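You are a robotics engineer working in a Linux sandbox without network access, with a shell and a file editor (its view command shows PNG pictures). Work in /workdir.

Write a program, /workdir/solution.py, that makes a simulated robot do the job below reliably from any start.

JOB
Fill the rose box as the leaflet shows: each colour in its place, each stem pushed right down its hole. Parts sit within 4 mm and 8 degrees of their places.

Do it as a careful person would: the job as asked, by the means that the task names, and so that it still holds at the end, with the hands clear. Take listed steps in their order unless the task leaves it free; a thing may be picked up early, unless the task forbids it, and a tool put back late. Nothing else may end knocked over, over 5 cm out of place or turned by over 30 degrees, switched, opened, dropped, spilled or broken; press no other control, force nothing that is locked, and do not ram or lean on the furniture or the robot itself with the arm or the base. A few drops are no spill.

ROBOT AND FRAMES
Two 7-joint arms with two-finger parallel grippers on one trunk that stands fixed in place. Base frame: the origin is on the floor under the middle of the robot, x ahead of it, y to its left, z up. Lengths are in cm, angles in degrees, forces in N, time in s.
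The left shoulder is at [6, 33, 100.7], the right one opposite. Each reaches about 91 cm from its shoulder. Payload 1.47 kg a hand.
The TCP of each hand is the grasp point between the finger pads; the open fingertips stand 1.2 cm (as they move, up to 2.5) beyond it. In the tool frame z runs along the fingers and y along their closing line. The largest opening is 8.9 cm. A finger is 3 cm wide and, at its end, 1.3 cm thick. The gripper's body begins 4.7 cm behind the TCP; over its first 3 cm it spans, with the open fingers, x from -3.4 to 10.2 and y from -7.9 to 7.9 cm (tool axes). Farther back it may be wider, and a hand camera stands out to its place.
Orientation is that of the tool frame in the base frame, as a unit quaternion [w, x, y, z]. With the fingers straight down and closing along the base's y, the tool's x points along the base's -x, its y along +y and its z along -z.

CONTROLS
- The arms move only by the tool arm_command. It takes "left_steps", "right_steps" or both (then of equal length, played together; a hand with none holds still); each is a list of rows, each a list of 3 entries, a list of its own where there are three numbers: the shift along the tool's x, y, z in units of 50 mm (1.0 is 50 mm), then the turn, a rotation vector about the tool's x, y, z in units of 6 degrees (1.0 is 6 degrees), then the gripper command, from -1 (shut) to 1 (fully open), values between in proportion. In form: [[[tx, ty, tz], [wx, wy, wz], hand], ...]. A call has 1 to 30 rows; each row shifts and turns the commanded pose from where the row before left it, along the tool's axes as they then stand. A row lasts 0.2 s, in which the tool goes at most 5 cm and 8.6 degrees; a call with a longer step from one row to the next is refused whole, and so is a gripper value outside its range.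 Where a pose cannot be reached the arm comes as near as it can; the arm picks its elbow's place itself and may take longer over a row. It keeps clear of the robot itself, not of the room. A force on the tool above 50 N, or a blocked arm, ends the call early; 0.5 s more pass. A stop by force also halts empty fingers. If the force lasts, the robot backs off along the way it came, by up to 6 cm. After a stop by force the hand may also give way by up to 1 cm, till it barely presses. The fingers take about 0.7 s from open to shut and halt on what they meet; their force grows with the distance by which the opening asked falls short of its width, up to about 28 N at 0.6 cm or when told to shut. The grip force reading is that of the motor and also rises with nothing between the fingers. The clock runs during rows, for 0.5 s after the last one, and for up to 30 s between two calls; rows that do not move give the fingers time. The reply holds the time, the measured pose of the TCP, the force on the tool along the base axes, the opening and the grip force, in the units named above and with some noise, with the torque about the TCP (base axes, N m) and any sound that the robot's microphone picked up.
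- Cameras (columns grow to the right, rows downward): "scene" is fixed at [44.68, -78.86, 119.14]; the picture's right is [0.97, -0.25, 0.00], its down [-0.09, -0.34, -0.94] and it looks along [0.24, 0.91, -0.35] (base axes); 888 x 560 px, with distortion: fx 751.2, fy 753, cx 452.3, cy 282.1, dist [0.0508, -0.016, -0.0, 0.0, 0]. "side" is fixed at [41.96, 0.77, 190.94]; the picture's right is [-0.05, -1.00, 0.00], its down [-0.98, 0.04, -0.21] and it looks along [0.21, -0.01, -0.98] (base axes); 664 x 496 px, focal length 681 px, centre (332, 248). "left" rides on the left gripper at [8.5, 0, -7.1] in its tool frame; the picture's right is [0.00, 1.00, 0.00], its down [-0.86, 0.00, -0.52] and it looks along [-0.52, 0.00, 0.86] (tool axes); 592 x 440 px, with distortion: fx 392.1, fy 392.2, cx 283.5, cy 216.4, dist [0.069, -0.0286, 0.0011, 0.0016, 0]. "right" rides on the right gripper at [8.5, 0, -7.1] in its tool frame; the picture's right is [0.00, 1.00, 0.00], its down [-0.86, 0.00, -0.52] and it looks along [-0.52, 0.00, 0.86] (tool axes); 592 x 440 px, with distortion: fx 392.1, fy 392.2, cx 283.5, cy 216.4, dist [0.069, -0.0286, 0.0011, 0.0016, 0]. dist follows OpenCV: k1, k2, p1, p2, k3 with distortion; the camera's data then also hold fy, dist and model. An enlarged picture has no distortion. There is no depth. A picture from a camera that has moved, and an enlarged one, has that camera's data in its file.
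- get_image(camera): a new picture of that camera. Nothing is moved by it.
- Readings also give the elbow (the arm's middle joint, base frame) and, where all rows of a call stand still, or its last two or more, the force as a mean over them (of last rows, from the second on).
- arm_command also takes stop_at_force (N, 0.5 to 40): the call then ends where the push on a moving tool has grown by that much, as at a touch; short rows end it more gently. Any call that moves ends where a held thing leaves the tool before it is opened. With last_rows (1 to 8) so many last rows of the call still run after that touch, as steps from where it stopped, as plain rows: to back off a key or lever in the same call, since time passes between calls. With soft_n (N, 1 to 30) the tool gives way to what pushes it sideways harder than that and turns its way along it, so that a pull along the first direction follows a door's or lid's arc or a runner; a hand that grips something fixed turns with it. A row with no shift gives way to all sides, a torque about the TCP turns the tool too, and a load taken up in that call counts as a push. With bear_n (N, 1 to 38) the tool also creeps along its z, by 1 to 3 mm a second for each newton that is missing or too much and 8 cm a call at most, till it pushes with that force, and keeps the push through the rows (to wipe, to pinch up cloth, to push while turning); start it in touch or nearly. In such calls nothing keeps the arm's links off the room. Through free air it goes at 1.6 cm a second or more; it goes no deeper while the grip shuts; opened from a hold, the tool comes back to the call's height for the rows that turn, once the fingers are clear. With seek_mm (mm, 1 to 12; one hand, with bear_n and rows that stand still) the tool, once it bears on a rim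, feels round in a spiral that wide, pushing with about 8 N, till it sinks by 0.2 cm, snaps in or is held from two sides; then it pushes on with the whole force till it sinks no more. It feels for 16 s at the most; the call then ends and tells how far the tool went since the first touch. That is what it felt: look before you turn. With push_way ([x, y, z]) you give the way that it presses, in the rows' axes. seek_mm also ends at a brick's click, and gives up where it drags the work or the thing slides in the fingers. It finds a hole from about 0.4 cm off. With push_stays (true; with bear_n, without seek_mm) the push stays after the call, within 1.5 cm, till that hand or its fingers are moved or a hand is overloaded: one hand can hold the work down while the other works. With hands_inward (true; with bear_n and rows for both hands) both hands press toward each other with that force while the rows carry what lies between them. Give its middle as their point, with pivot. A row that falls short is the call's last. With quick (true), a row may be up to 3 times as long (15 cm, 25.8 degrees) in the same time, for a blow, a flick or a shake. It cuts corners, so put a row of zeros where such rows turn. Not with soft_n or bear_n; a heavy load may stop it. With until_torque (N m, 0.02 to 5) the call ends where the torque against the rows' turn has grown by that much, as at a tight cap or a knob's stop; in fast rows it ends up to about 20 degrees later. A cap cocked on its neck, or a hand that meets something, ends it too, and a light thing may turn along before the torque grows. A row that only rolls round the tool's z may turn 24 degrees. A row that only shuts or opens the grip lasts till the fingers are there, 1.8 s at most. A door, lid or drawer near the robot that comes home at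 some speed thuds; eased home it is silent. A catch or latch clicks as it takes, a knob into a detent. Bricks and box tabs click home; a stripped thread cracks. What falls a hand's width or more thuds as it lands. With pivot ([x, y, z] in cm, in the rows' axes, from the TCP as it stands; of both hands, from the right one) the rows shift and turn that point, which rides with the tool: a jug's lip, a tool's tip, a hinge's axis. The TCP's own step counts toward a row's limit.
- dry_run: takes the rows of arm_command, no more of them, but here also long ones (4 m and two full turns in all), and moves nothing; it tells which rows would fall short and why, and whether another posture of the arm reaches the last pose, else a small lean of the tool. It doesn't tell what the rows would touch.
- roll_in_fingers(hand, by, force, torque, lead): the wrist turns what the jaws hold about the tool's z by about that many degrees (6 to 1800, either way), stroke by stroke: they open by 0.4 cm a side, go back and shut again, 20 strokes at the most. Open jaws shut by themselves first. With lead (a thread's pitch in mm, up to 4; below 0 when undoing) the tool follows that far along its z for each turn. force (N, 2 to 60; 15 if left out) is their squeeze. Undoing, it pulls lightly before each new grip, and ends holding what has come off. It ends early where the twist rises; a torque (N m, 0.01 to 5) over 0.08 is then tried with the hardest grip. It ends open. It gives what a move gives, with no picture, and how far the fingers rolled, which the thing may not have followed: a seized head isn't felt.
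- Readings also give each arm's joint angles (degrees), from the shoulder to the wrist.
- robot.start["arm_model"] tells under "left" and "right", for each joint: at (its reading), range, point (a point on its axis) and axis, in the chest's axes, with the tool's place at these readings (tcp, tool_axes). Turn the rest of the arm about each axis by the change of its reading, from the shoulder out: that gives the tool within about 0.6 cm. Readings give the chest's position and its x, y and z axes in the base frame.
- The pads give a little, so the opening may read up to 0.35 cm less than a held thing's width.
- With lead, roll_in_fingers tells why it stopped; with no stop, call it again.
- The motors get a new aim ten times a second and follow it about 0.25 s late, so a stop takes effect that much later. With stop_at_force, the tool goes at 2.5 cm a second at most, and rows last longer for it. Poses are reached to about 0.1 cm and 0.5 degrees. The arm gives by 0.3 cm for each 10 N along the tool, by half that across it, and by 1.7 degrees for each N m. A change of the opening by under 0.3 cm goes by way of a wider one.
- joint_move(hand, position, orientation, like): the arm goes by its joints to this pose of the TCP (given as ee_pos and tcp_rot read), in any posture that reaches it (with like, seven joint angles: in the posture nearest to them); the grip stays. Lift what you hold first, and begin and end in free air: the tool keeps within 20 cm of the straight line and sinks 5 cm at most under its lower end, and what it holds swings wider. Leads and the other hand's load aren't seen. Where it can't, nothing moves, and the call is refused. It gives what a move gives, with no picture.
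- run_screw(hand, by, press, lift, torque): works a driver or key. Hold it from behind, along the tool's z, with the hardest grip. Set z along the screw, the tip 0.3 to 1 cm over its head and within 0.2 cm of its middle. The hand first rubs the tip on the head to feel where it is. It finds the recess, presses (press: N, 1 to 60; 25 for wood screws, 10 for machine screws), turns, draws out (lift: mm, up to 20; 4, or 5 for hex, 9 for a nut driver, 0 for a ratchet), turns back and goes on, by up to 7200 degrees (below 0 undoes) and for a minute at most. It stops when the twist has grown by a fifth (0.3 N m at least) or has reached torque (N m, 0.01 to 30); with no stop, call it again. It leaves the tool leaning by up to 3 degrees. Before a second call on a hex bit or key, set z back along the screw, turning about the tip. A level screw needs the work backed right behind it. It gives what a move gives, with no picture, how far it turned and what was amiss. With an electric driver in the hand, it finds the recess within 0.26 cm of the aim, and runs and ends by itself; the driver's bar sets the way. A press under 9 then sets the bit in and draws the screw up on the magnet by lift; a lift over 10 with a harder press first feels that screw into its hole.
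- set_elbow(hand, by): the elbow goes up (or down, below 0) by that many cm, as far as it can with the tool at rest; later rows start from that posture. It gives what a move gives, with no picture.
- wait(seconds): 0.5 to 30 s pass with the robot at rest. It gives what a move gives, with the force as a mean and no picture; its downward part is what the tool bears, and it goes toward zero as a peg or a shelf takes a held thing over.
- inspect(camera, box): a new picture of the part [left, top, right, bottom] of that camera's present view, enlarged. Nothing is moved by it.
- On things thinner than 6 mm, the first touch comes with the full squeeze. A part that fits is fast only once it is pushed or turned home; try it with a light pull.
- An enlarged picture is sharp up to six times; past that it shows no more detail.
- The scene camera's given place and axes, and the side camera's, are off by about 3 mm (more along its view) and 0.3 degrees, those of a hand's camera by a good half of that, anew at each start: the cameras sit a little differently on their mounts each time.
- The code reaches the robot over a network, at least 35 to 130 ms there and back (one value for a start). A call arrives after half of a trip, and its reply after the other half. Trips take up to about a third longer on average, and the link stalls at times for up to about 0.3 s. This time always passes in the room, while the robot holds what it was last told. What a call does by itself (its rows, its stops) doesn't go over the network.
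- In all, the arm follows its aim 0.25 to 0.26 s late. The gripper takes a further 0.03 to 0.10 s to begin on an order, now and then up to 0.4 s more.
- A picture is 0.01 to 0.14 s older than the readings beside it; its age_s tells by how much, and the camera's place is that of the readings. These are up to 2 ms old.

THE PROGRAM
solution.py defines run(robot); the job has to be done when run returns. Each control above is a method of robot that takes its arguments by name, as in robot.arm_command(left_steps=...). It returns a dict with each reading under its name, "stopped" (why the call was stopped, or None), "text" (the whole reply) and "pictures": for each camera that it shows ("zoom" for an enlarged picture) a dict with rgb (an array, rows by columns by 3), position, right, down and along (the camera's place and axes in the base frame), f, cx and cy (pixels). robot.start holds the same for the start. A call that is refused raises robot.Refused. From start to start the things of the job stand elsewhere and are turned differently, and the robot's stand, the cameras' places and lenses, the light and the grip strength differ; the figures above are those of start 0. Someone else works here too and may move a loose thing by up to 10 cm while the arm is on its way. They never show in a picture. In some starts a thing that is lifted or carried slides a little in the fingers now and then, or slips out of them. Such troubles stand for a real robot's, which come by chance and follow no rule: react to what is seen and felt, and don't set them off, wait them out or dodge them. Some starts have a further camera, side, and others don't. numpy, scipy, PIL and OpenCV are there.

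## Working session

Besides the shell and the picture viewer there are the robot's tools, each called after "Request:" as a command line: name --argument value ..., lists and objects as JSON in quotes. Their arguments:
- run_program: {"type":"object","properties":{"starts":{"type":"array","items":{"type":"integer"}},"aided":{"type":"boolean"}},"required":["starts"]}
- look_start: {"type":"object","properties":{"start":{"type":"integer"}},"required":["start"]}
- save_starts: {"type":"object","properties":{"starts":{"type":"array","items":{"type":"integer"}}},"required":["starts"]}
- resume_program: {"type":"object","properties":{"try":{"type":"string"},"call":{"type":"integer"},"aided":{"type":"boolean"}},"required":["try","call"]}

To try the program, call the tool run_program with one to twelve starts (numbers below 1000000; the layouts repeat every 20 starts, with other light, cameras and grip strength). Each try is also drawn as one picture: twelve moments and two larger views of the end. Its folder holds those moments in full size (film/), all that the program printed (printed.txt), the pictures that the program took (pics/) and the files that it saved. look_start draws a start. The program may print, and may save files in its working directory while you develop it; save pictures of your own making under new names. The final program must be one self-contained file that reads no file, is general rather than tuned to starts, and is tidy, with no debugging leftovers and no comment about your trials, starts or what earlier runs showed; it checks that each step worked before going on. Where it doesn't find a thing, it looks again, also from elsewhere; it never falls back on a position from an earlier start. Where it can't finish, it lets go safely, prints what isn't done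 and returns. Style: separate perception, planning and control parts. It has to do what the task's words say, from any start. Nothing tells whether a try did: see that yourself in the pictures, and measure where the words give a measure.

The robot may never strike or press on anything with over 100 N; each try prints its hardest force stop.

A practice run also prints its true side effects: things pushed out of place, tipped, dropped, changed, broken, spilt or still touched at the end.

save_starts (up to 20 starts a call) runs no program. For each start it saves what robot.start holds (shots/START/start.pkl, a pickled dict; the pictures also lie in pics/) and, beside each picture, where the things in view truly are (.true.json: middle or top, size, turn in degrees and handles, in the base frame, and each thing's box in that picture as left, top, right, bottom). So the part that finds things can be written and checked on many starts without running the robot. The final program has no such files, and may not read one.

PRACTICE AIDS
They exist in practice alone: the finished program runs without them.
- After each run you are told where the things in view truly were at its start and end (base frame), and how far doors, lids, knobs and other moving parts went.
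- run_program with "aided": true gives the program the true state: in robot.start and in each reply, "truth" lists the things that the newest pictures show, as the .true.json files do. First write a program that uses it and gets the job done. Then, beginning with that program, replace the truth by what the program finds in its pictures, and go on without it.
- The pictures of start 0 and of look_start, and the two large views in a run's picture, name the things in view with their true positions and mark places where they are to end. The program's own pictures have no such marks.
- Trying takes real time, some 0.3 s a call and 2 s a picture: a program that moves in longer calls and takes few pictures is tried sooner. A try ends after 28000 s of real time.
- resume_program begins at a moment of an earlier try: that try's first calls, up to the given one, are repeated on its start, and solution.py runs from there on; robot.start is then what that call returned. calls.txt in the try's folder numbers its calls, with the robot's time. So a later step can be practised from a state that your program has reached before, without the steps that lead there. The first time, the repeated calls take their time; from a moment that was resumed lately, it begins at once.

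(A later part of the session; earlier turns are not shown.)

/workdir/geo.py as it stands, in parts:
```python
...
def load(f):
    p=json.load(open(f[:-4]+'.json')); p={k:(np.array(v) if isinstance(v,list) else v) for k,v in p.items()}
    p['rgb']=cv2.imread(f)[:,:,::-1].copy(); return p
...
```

```bash
cd /workdir && cat src/f_stem.py src/g_spin.py src/g_tfallen.py; cat dev.py x2.py dd.py
```

```text
# --------------------------------------------------------------------------------------------
# Perception: a stem in the hand
# --------------------------------------------------------------------------------------------

def trace_stem(view, guess, step=0.05):
    """The stem near a guess as it appears in one view, at the guess's distance; or None."""
    side = unit(np.cross(guess.axis, guess.point(STEM_LENGTH / 2) - view.position))
    lengths, offsets = np.arange(-3, STEM_LENGTH + 2, step), np.arange(-3, 3, step)
    run = round(0.65 * STEM_LENGTH / step)
    beside = round(1.8 * STEM_RADIUS / step)

    def strip(slope):
        across = offsets + slope * (lengths[:, None] - STEM_LENGTH / 2)
        points = guess.point(lengths)[:, None] + across[..., None] * side
        green = np.nan_to_num(view.sample(view.leaf, points))
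        level = cv2.blur(green, (5, 3))
        ridge = level - np.maximum(np.roll(level, beside, 1), np.roll(level, -beside, 1))
        return points, green, np.clip(ridge, 0, 0.5)

    def strength(slope):
        return cv2.blur(strip(slope)[2], (1, run), borderType=cv2.BORDER_CONSTANT)

    slope = max(np.arange(-0.6, 0.61, 0.04), key=lambda slope: strength(slope).max())
    points, green, ridge = strip(slope)
    strengths = strength(slope)[:, beside:-beside]
    if strengths.max() < 0.22:
        return None
    row, column = np.add(np.unravel_index(strengths.argmax(), strengths.shape), (0, beside))
    on_stem = np.minimum(ridge[:, column] - 0.1, 4 * (green[:, column] - 0.5))
    first = row - np.cumsum(on_stem[row::-1]).argmax()
    last = row + np.cumsum(on_stem[row:]).argmax()
    rows = np.arange(first + round(0.5 / step), last)
    rows = rows[on_stem[rows] > 0]
    edges = np.gradient(green, axis=1)[rows, column - beside:column + beside + 1]
    rising, falling = (np.maximum(sign * edges, 1e-6) ** 2 for sign in (1, -1))
    places = np.arange(-beside, beside + 1) * step
    middles = (rising @ places / rising.sum(axis=1) + falling @ places / falling.sum(axis=1)) / 2
    line = least_squares(lambda line: np.polyval(line, rows - row) - middles, [0, 0],
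                         loss="cauchy", f_scale=0.02, x_scale=[0.01, 1]).x
    tip, top = (points[end, column] + np.polyval(line, end - row) * side for end in (first, last))
    return Stem(tip - 0.15 * unit(top - tip), unit(top - tip))


def measure_stem(near_view, side_view, guess):
    """The stem where the planes in which two cameras see it meet; None if either misses it."""
    traces = [trace_stem(view, guess) for view in (near_view, side_view)]
    if not all(traces):
        return None
    normals = [unit(np.cross(trace.axis, trace.tip - view.position))
               for trace, view in zip(traces, (near_view, side_view))]
    axis = unit(np.cross(*normals))
    sight = traces[0].tip - near_view.position
    distance = (side_view.position - near_view.position) @ normals[1] / (sight @ normals[1])
    return Stem(near_view.position + distance * sight, axis * np.sign(axis @ guess.axis))


def head_spin(earlier, later, stem):
    """How far a held head has turned about its stem between two views from its own hand.

    stem is where the rose stood in the earlier view. Without a clear match it is zero.
    """
    front = unit(np.cross(np.cross(stem.axis, earlier.position - stem.tip), stem.axis))
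    spins, heights = np.arange(-65, 66), np.arange(-1.8, 1.6, 0.04)
    outward = Rotation.from_rotvec(np.outer(np.radians(spins), stem.axis)).apply(front)
    radii = np.sqrt(HEAD_RADIUS ** 2 - 0.5 * heights ** 2) - 0.15
    pixels = earlier.project(stem.point(HEAD_MIDDLE + heights)[:, None]
                             + radii[:, None, None] * outward)

    def petal_edges(view):
        shade = np.nan_to_num(read_pixels(view.light, pixels))
        fine, coarse = (cv2.GaussianBlur(shade, (0, 0), blur) for blur in (1, 4))
        return np.tanh(8 * (fine - coarse))

    margin = 30
    matches = cv2.matchTemplate(petal_edges(later), petal_edges(earlier)[20:-20, margin:-margin],
                                cv2.TM_CCOEFF_NORMED)
    return matches.max(axis=0).argmax() - margin if matches.max() > 0.4 else 0


# --------------------------------------------------------------------------------------------
# Perception: a rose that has fallen
# --------------------------------------------------------------------------------------------

def stem_cloud(views, low, high, random):
    """Points between two heights that are green, and narrowly so, in two views or more."""
    narrow = [cv2.morphologyEx(view.leaf * (view.light > -3), cv2.MORPH_TOPHAT, np.ones((31, 31)))
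              for view in views]
    cloud = [np.zeros((0, 3))]
    for view, green in zip(views, narrow):
        solid = cv2.morphologyEx((green > 0.4).astype(np.uint8), cv2.MORPH_OPEN, np.ones((3, 3)))
        pixels = random.permutation(np.argwhere(solid)[:, ::-1])[:1500]
        points = np.concatenate([view.on_level(pixels, z) for z in np.arange(low, high, 0.25)])
        if len(points):
            votes = sum(other.sample(image, points) > 0.4 for other, image in zip(views, narrow))
            cloud.append(points[votes >= 2])
    return np.concatenate(cloud)


def rose_scores(view, stems, colour):
    """How well a view shows a rose along each of many stems; zero where it is out of sight."""
    heads = stems.point(HEAD_MIDDLE)
    sides = unit(np.cross(stems.axis, heads - view.position))

    def green(lengths, offset=0.0):
        points = stems.point(np.array(lengths)) + offset * sides
        sight = unit(points - view.position)
        hidden = ((np.linalg.norm(np.cross(heads - points, sight), axis=-1) < 0.85 * HEAD_RADIUS)
                  & (np.sum((heads - points) * sight, axis=-1) < 0))
        return np.where(hidden, np.nan, view.sample(view.leaf, points))

    lengths = np.linspace(0.4, STEM_LENGTH - 0.4, 12)
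    inside = (green(lengths, -0.12) + green(lengths, 0.12)) / 2
    ridge = inside - np.fmax(green(lengths, -0.5), green(lengths, 0.5))
    stem = np.nan_to_num(np.clip(ridge, 0, 0.6) / 0.6, nan=0.2).mean(axis=0)
    calyx = np.nan_to_num(np.minimum(*(green([STEM_LENGTH + 0.3, STEM_LENGTH + 0.6], offset)
                                       for offset in (-0.45, 0.45))), nan=0.4).mean(axis=0)
    past_tip = seen_mean(green([-0.3, -0.7]), axis=0)
    magenta = view.sample(view.tones, round_points(view, heads, 0.8 * DISC[::3]))[..., 0]
    petals = np.abs(magenta + 0.1) < 0.35 if colour == "white" else magenta > 0.15
    return stem * (0.4 + 0.3 * calyx + 0.3 * petals.mean(axis=-1) - 0.15 * past_tip)


def find_fallen(views, colour, box):
    """The stem of a rose that lies loose in sight of several views, or None."""
    random = np.random.default_rng(0)
    cloud = stem_cloud(views, box.foam_z + TABLE_HEIGHT, box.foam_z + ROSE_LENGTH + 2, random)
    if len(cloud) < 20:
        return None
    first, second = cloud[random.integers(len(cloud), size=(2, 400000))]
    spans = np.linalg.norm(second - first, axis=1)
    pairs = np.flatnonzero((1.5 < spans) & (spans < STEM_LENGTH))[:15000]
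    if not len(pairs):
        return None
    axes = unit(second[pairs] - first[pairs])
    slack = random.uniform(0, STEM_LENGTH + 1 - spans[pairs])
    stems = Stem(first[pairs] - slack[:, None] * axes, axes)
    for spread in (0.4, 0.3, 0.2, 0.12, 0.08, 0.04, 0):
        scores = np.mean([rose_scores(view, stems, colour) for view in views], axis=0)
        best = np.repeat(np.argsort(-scores)[:30], 40)
        tips, tops = (stems.point(length)[best] + random.normal(0, spread / 2, (len(best), 3))
                      for length in (0, STEM_LENGTH))
        axes = unit(tops - tips)
        stems = Stem(tips + axes * random.normal(0, spread, (len(best), 1)), axes)
    return Stem(stems.tip[0], stems.axis[0]), scores.max()


# ===================== development harness =====================
import pickle as _pk, traceback as _tb, time as _time
_LOG=[]; _F=None; _S={'n':0,'truth':None}
def _p(*a): print(*a,file=_F,flush=True)
def _fmt(x):
    if isinstance(x,View): return 'View#%s'%x.picture.get('_n')
    if isinstance(x,Arm): return x.hand
    if isinstance(x,(Job,Grasp)): return ''
    if isinstance(x,(list,tuple)): return '['+' '.join(_fmt(i) for i in x)+']'
    if isinstance(x,Head): return f'{x.colour}{np.round(x.middle,2)}:{x.score:.2f}'
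    if isinstance(x,Box): return f'Box{np.round(x.middle,2)}/{x.yaw:.1f}'
    if isinstance(x,Stem): return f'Stem{np.round(x.tip,2)}{np.round(np.degrees(x.axis[:2]),1)}z{x.axis[2]:.2f}'
    if isinstance(x,Pose): return f'Pose{np.round(x.position,2)}'
    if isinstance(x,dict): return str({k:_fmt(v) for k,v in x.items()})
    if isinstance(x,np.ndarray): return str(np.round(x,2))
    if isinstance(x,float): return '%.2f'%x
    return str(x)
def _wrapf(name):
    if name not in globals(): return
    f=globals()[name]
    def g(*a,**k):
        r=f(*a,**k); _p('   ~',name,_fmt(a[:1]),'->',_fmt(r)); return r
    globals()[name]=g
def _wrapm(cls,name):
    if not hasattr(cls,name): return
    f=getattr(cls,name)
    def g(self,*a,**k):
        _p('>',name,_fmt(a))
        try: r=f(self,*a,**k)
        except Exception as e: _p('<!',name,repr(e)); raise
        if r is not None and _fmt(r): _p('<',name,_fmt(r))
        return r
    setattr(cls,name,g)
class _Proxy:
    def __init__(s,r): s._r=r; s.start=r.start; s.Refused=r.Refused
    def __getattr__(s,name):
        f=getattr(s._r,name)
        def g(**k):
            if '_before' in globals(): _before(s._r,name,k)
            _S['n']+=1
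            r=f(**k); n=_S['n']
            if r.get('truth'): _S['truth']=r['truth']
            if name in('get_image','inspect'):
                for p in r['pictures'].values(): p['_n']=n
                a=_S['job'].arms[0 if k['camera']=='left' else 1]
                _LOG.append(dict(n=n,hand=k['camera'],zoom=name=='inspect',mount=a.mount,white=a.white,pose=(a.pose.position,a.pose.rotation),box=_S['job'].box and (_S['job'].box.middle,_S['job'].box.yaw),truth=r.get('truth')))
                if r.get('truth') and name=='get_image':
                    t=[t for t in r['truth'] if t['name'].endswith('rose') and level_distance(t['centre'],a.pose.position)<3]
                    if t: _p('   T',n,[(t['name'][0],t['centre'],t['yaw'],t['tilt']) for t in t])
            elif name=='dry_run': _p(n,'dry_run',r['text'][:300].replace('\n',' '))
            else:
                h=k.get('hand') or ('left' if 'left_steps' in k else 'right')
                snd=[l for l in r['text'].split('\n') if 'sound' in l.lower() or 'heard' in l.lower() or 'thud' in l or 'click' in l]
                st=r.get('stopped'); st=st and ('FORCE' if 'as much as' in st else st[:150])
                _p(n,h[0],name[:5],r['clock'],r[h+'_ee_pos'],'F',r[h+'_ft_force'],'op',r[h+'_opening'],r[h+'_finger_force'],'j7',r[h+'_joint angles'][6],st or '',*snd)
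            return r
        return g
_run=run
def run(robot):
    global _F
    _F=open('log.txt','w'); np.set_printoptions(precision=2,suppress=True,linewidth=200)
    for n in 'fit_box find_box foam_height calibrate find_heads read_leaflet measure_stem head_spin find_fallen'.split(): _wrapf(n)
    for n in 'survey search_box search_leaflet choose_rose pick bring_over sight_stem insert let_go fill withdraw depth press_home recover check is_seated lay_out pick_fallen search_fallen'.split(): _wrapm(Job,n)
    init=Job.__init__
    def init2(self,r): init(self,r); _S['job']=self
    Job.__init__=init2
    try: _run(_Proxy(robot))
    except Exception: _p(_tb.format_exc()); print(_tb.format_exc()[-600:])
    finally: _pk.dump(_LOG,open('log.pkl','wb'))

_rng=None; _D={'at':None}
def _before(robot,name,k):
    if name!='arm_command' or _D['at'] is None: return
    key=_D['hand']+'_steps'
    if key not in k or k[key][0][2]!=-1 or len(k[key])<2: return
    if _D['at']>0: _D['at']-=1; return
    rows=k[key]; r=_rng.integers(len(rows)//3 if _D['first'] else 0,len(rows))
    for row in rows[r:]: row[2]=0.6
    _D['at']=None
def _run(robot):
    global _rng
    _rng=np.random.default_rng(int(abs(robot.start['left_ee_pos'][0])*1000+robot.start['pictures']['left']['f']*10))
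    job=Job(robot); job.survey(); drops=set(_rng.choice(8,4,replace=False)); out=[]
    for number in filling_order():
        try:
            arm,head=job.choose_rose(number)
            if number in drops: _D.update(at=int(_rng.choice([0,1,1,2,2,3])),hand=arm.hand); _D['first']=_D['at']==0; phase=_D['at']
            else: phase=-1
            grasp=job.pick(arm,head); job.place(arm,grasp,number); job.let_go(arm)
        except Trouble as e:
            _D['at']=None
            if 'slipped' not in str(e): _p('SKIP',e); job.let_go(arm); continue
            at=arm.pose.position.copy(); arm.set_opening(WIDEST); robot.wait(seconds=2)
            arm.move(Pose(at_height(at,100),arm.aim.rotation)); o=job.other(arm); o.move(rest_pose(o.side))
            ns=[]
            def shot(P,yaw,lean,d):
                R=pointing(-arm.side*yaw,lean); p=P-d*R[:,2]; p[2]=max(p[2],93); arm.move(Pose(p,R)); v=arm.look(); ns.append(v.picture['_n']); return _S['truth']
            T=shot(at_height(at,81),47,10,26)+shot(at_height(at,81)-[3,0,0],100,5,24)+robot.get_image(camera='scene').get('truth',[])
            _LOG.pop() ; _LOG.append(dict(n=-_S['n']))
            known=[h.middle for h in job.stock[arm.hand]+job.stock[o.hand]]+[x['true'] for x in out if x['true'] is not None]
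            T=[t for t in T if t['name']==head.colour+' rose' and all(level_distance(t['centre'],k)>.6 for k in known) and not(t['tilt']<3 and abs(t['centre'][2]-80.5)<.2 and level_distance(t['centre'],job.box.holes[number])>1)]
            t=T[0] if T else None
            out.append(dict(number=number,hand=arm.hand,colour=head.colour,at=at,phase=phase,true=t and np.array(t['centre']),t=t,ns=ns,stock=[(h.middle,h.colour) for h in job.stock[arm.hand]+job.stock[o.hand]]))
            _p('DROP',number,head.colour,phase,np.round(job.box.local(at),1),t and (np.round(job.box.local(np.array(t['centre'])),1),t['tilt']))
            if t and t['tilt']>5:
                P=np.array(t['centre'])
                shot(P,47,15,17); shot(P,100,10,17); shot(P,150,0,17); arm.move(Pose(arm.aim.position,pointing(-arm.side*60,10)))
    _pk.dump(out,open('drops.pkl','wb'))
    job.withdraw()
# loader for harness runs
import pickle,glob,re,os,sys,time
from geo import load; from mont import mont
exec(''.join(open(f).read() for f in sorted(glob.glob('/workdir/src/*.py'))))
np.set_printoptions(precision=2,suppress=True,linewidth=170)
def entries(d):
    L=pickle.load(open(d+'/log.pkl','rb')); fs=[f for f in sorted(glob.glob(d+'/pics/*.png'),key=lambda f:int(os.path.basename(f).split('_')[0])) if not os.path.basename(f).startswith('000_')]
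    fs=fs[len(fs)-len(L):]
    for e,f in zip(L,fs): e['file']=f
    return {e['n']:e for e in L}
def view(e): return View(load(e['file']),e['mount'],e['white'])
```

```bash
cd /workdir && cat summ.py | head -40; ls runs/011_start28; python3 - <<'E'
import pickle,glob,numpy as np
np.set_printoptions(precision=1,suppress=True)
for d in sorted(glob.glob('runs/01[23]_*')):
    try: o=pickle.load(open(d+'/drops.pkl','rb'))
    except Exception: continue
    for x in o:
        t=x['t']
        if t and t['tilt']>5: print(d,x['number'],x['phase'],x['at'],t)
E
grep -h "depth" runs/01[01]_*/log.txt | grep '^<' | sort | uniq -c | sort -k4 | awk '{printf "%s:%s ",$4,$1}'
```

```text
import pickle, json, glob, numpy as np, cv2
for s in range(20):
    d=pickle.load(open(f'shots/{s}/start.pkl','rb'))
    T={}
    for f in glob.glob(f'shots/{s}/pics/*.true.json'):
        for t in json.load(open(f))['things']:
            T[(t['name'],tuple(t['centre']))]=t
    print('==',s,list(d['pictures']),'L',d['left_ee_pos'],d['left_tcp_rot'],'R',d['right_ee_pos'],d['right_tcp_rot'],d['chest position'])
    print('  scene',d['pictures']['scene']['position'],d['pictures']['scene']['along'],d['pictures']['scene']['rgb'].shape, d['pictures']['right']['rgb'].shape,d['pictures']['right']['f'], d['pictures'].get('side',{}).get('position'))
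    for k,t in sorted(T.items()):
        if 'rose'==t['name'].split()[-1]: continue
        print('   ',t['name'],t['centre'],t['size'],t['yaw'])
    print('   ',[(t['name'][:-5],t['centre'][:2]) for k,t in sorted(T.items()) if 'rose'==t['name'].split()[-1]], {tuple(t['size']+t['foot_top_z']) for k,t in sorted(T.items()) if 'rose'==t['name'].split()[-1]})
calls.txt
film
film.png
log.pkl
log.txt
pics
printed.txt
solution.py
runs/013_start0 2 1 [69.8 -3.7 95.8] {'name': 'white rose', 'centre': [-34.4, -82.5, 1.8], 'size': [4.5, 4.5, 9.0], 'yaw': 149.0, 'tilt': 83, 'foot_top_z': [-1.8, 5.4]}
runs/013_start0 4 0 [71.7 26.9 96.2] {'name': 'pink rose', 'centre': [70.8, 27.9, 83.1], 'size': [4.5, 4.5, 9.0], 'yaw': -99.0, 'tilt': 19, 'foot_top_z': [77.8, 88.4]}
runs/013_start10 3 0 [ 71.4 -20.8  96.2] {'name': 'pink rose', 'centre': [89.5, -61.4, 75.8], 'size': [4.5, 4.5, 9.0], 'yaw': -148.0, 'tilt': 83, 'foot_top_z': [72.1, 79.5]}
runs/013_start11 2 1 [73.  -2.8 96.2] {'name': 'white rose', 'centre': [85.2, -3.9, 78.2], 'size': [4.5, 4.5, 9.0], 'yaw': 180.0, 'tilt': 142, 'foot_top_z': [73.3, 83.2]}
runs/013_start11 3 1 [74.  -9.1 96.1] {'name': 'pink rose', 'centre': [115.8, -20.6, 75.7], 'size': [4.5, 4.5, 9.0], 'yaw': -159.0, 'tilt': 82, 'foot_top_z': [72.4, 79.0]}
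runs/013_start11 6 1 [66.5 -3.2 96.2] {'name': 'pink rose', 'centre': [65.0, -0.5, 85.5], 'size': [4.5, 4.5, 9.0], 'yaw': 140.0, 'tilt': 178, 'foot_top_z': [80.9, 90.1]}
runs/013_start12 1 2 [70.7  3.1 92.3] {'name': 'pink rose', 'centre': [62.4, -7.7, 85.2], 'size': [4.5, 4.5, 9.0], 'yaw': -7.0, 'tilt': 142, 'foot_top_z': [79.8, 90.7]}
runs/013_start12 0 1 [70.3  9.4 96.1] {'name': 'red rose', 'centre': [60.1, -2.8, 82.8], 'size': [4.5, 4.5, 9.0], 'yaw': -74.0, 'tilt': 83, 'foot_top_z': [79.1, 86.5]}
runs/013_start12 5 2 [64.2  2.6 92.3] {'name': 'white rose', 'centre': [21.7, -54.3, 1.8], 'size': [4.5, 4.5, 9.0], 'yaw': -42.0, 'tilt': 83, 'foot_top_z': [-1.5, 5.1]}
runs/013_start5 0 1 [70.4  9.9 96.1] {'name': 'red rose', 'centre': [79.7, 42.0, 75.8], 'size': [4.5, 4.5, 9.0], 'yaw': -26.0, 'tilt': 83, 'foot_top_z': [72.3, 79.2]}
runs/013_start5 4 1 [63.9  9.9 96.1] {'name': 'pink rose', 'centre': [61.2, 15.9, 79.3], 'size': [4.5, 4.5, 9.0], 'yaw': 53.0, 'tilt': 180, 'foot_top_z': [74.8, 83.8]}
runs/013_start6 1 1 [68.2  3.4 96.1] {'name': 'pink rose', 'centre': [64.9, -0.7, 85.5], 'size': [4.5, 4.5, 9.0], 'yaw': 77.0, 'tilt': 180, 'foot_top_z': [81.0, 90.0]}
runs/013_start6 6 2 [61.8 -3.2 92. ] {'name': 'pink rose', 'centre': [64.2, -0.1, 85.5], 'size': [4.5, 4.5, 9.0], 'yaw': 76.0, 'tilt': 180, 'foot_top_z': [81.0, 90.0]}
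runs/013_start9 4 1 [68.1  9.8 95.8] {'name': 'pink rose', 'centre': [89.6, 66.3, 75.8], 'size': [4.5, 4.5, 9.0], 'yaw': 136.0, 'tilt': 83, 'foot_top_z': [72.2, 79.4]}
1.91:1 1.93:2 1.94:5 1.95:5 1.96:4 1.97:5 1.98:4 1.99:4 2.00:10 2.01:3 2.02:11 2.03:8 2.04:8 2.05:6 2.06:2 2.07:3 2.08:5 2.09:1 2.10:2 2.11:1 2.13:2 2.14:1 2.15:1 2.17:1 
```

```bash
cd /workdir && sed -n '/> fill \[1\]/,/> fill \[0\]/p' runs/011_start25/log.txt | cut -c1-220; tail -25 runs/011_start28/log.txt | cut -c1-200
```

```text
> fill [1]
> choose_rose [1]
< choose_rose [left pink[63.46 20.09 82.64]:1.00]
> pick [left pink[63.46 20.09 82.64]:1.00]
23 l arm_c 28.0 [63.41, 20.06, 93.49] F [0.0, 0.3, 0.3] op 6.0 0.1 j7 142.5 
24 r arm_c 30.1 [53.9, -6.72, 94.4] F [0.5, 0.7, 0.8] op 8.9 0.2 j7 128.5 
   ~ find_heads [View#25] -> [pink[63.44 20.2  82.64]:1.00]
26 l arm_c 31.6 [63.38, 20.13, 88.89] F [-0.3, 0.0, -0.8] op 6.0 0.1 j7 142.6 
27 l arm_c 34.2 [63.38, 20.25, 84.79] F [0.0, 0.0, -0.5] op 6.0 0.0 j7 142.7 
28 l arm_c 35.3 [63.38, 20.2, 84.38] F [0.0, 0.4, 0.2] op 6.0 0.0 j7 142.8 
29 l arm_c 37.0 [63.41, 20.2, 84.4] F [0.0, -0.7, 1.7] op 4.48 27.8 j7 142.8 
31 l arm_c 39.6 [63.42, 20.18, 96.14] F [-0.6, 0.0, -0.1] op 4.48 27.6 j7 142.2 
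> bring_over [left  1]
32 l arm_c 41.9 [70.43, 3.48, 95.96] F [0.0, -0.3, 0.4] op 4.48 27.5 j7 161.8 
   ~ fit_box [View#33] -> Box[67.27  0.27 80.94]/-0.4
> sight_stem [left  1]
34 l arm_c 44.6 [70.46, 3.48, 92.04] F [0.1, -0.1, -0.5] op 4.48 27.7 j7 161.8 
   ~ fit_box [View#35] -> Box[67.24  0.26 80.94]/-0.4
   ~ measure_stem [View#35] -> Stem[70.5   3.64 82.96][-1.1 -1. ]z1.00
   ~ head_spin [View#30] -> 0
< sight_stem True
> insert [left  1]
38 l arm_c 47.0 [70.6, 3.45, 91.29] F [-0.1, 0.1, -0.1] op 4.48 27.2 j7 161.0 
39 l arm_c 48.0 [70.52, 3.5, 90.72] F [0.8, 0.1, -0.6] op 4.48 27.8 j7 161.0 
40 l arm_c 50.0 [70.59, 3.41, 87.95] F [-0.2, 0.1, 0.3] op 4.48 27.6 j7 160.9 
> depth [left ]
< depth 2.08
41 l arm_c 52.5 [70.63, 3.38, 85.21] F [0.1, -0.8, 0.4] op 4.48 27.9 j7 161.6 FORCE
< insert True
> let_go [left]
42 l arm_c 53.6 [70.54, 3.43, 85.09] F [0.1, 0.6, -0.6] op 5.6 0.0 j7 161.6 
43 l arm_c 55.4 [70.63, 3.39, 94.0] F [0.3, 0.5, 0.6] op 5.6 0.1 j7 160.8 
   ~ find_heads [View#44] -> [pink[70.57  3.42 83.44]:0.96]
> fill [0]
  File "solution.py", line 1044, in run
    try: _run(_Proxy(robot))
         ~~~~^^^^^^^^^^^^^^^
  File "solution.py", line 974, in run
    job.fill(number)
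    ~~~~~~~~^^^^^^^^
  File "solution.py", line 1006, in g
    try: r=f(self,*a,**k)
           ~^^^^^^^^^^^^^
  File "solution.py", line 959, in fill
    self.place(arm, grasp, number)
    ~~~~~~~~~~^^^^^^^^^^^^^^^^^^^^
  File "solution.py", line 945, in place
    self.bring_over(arm, grasp, number)
    ~~~~~~~~~~~~~~~^^^^^^^^^^^^^^^^^^^^
  File "solution.py", line 1006, in g
    try: r=f(self,*a,**k)
           ~^^^^^^^^^^^^^
  File "solution.py", line 895, in bring_over
    self.carry(arm, self.tip_pose(arm, grasp, number, CARRY_HEIGHT))
    ~~~~~~~~~~^^^^^^^^^^^^^^^^^^^^^^^^^^^^^^^^^^^^^^^^^^^^^^^^^^^^^^
  File "solution.py", line 881, in carry
    raise Trouble("the rose slipped out of the fingers")
<run_path>.Trouble: the rose slipped out of the fingers
```

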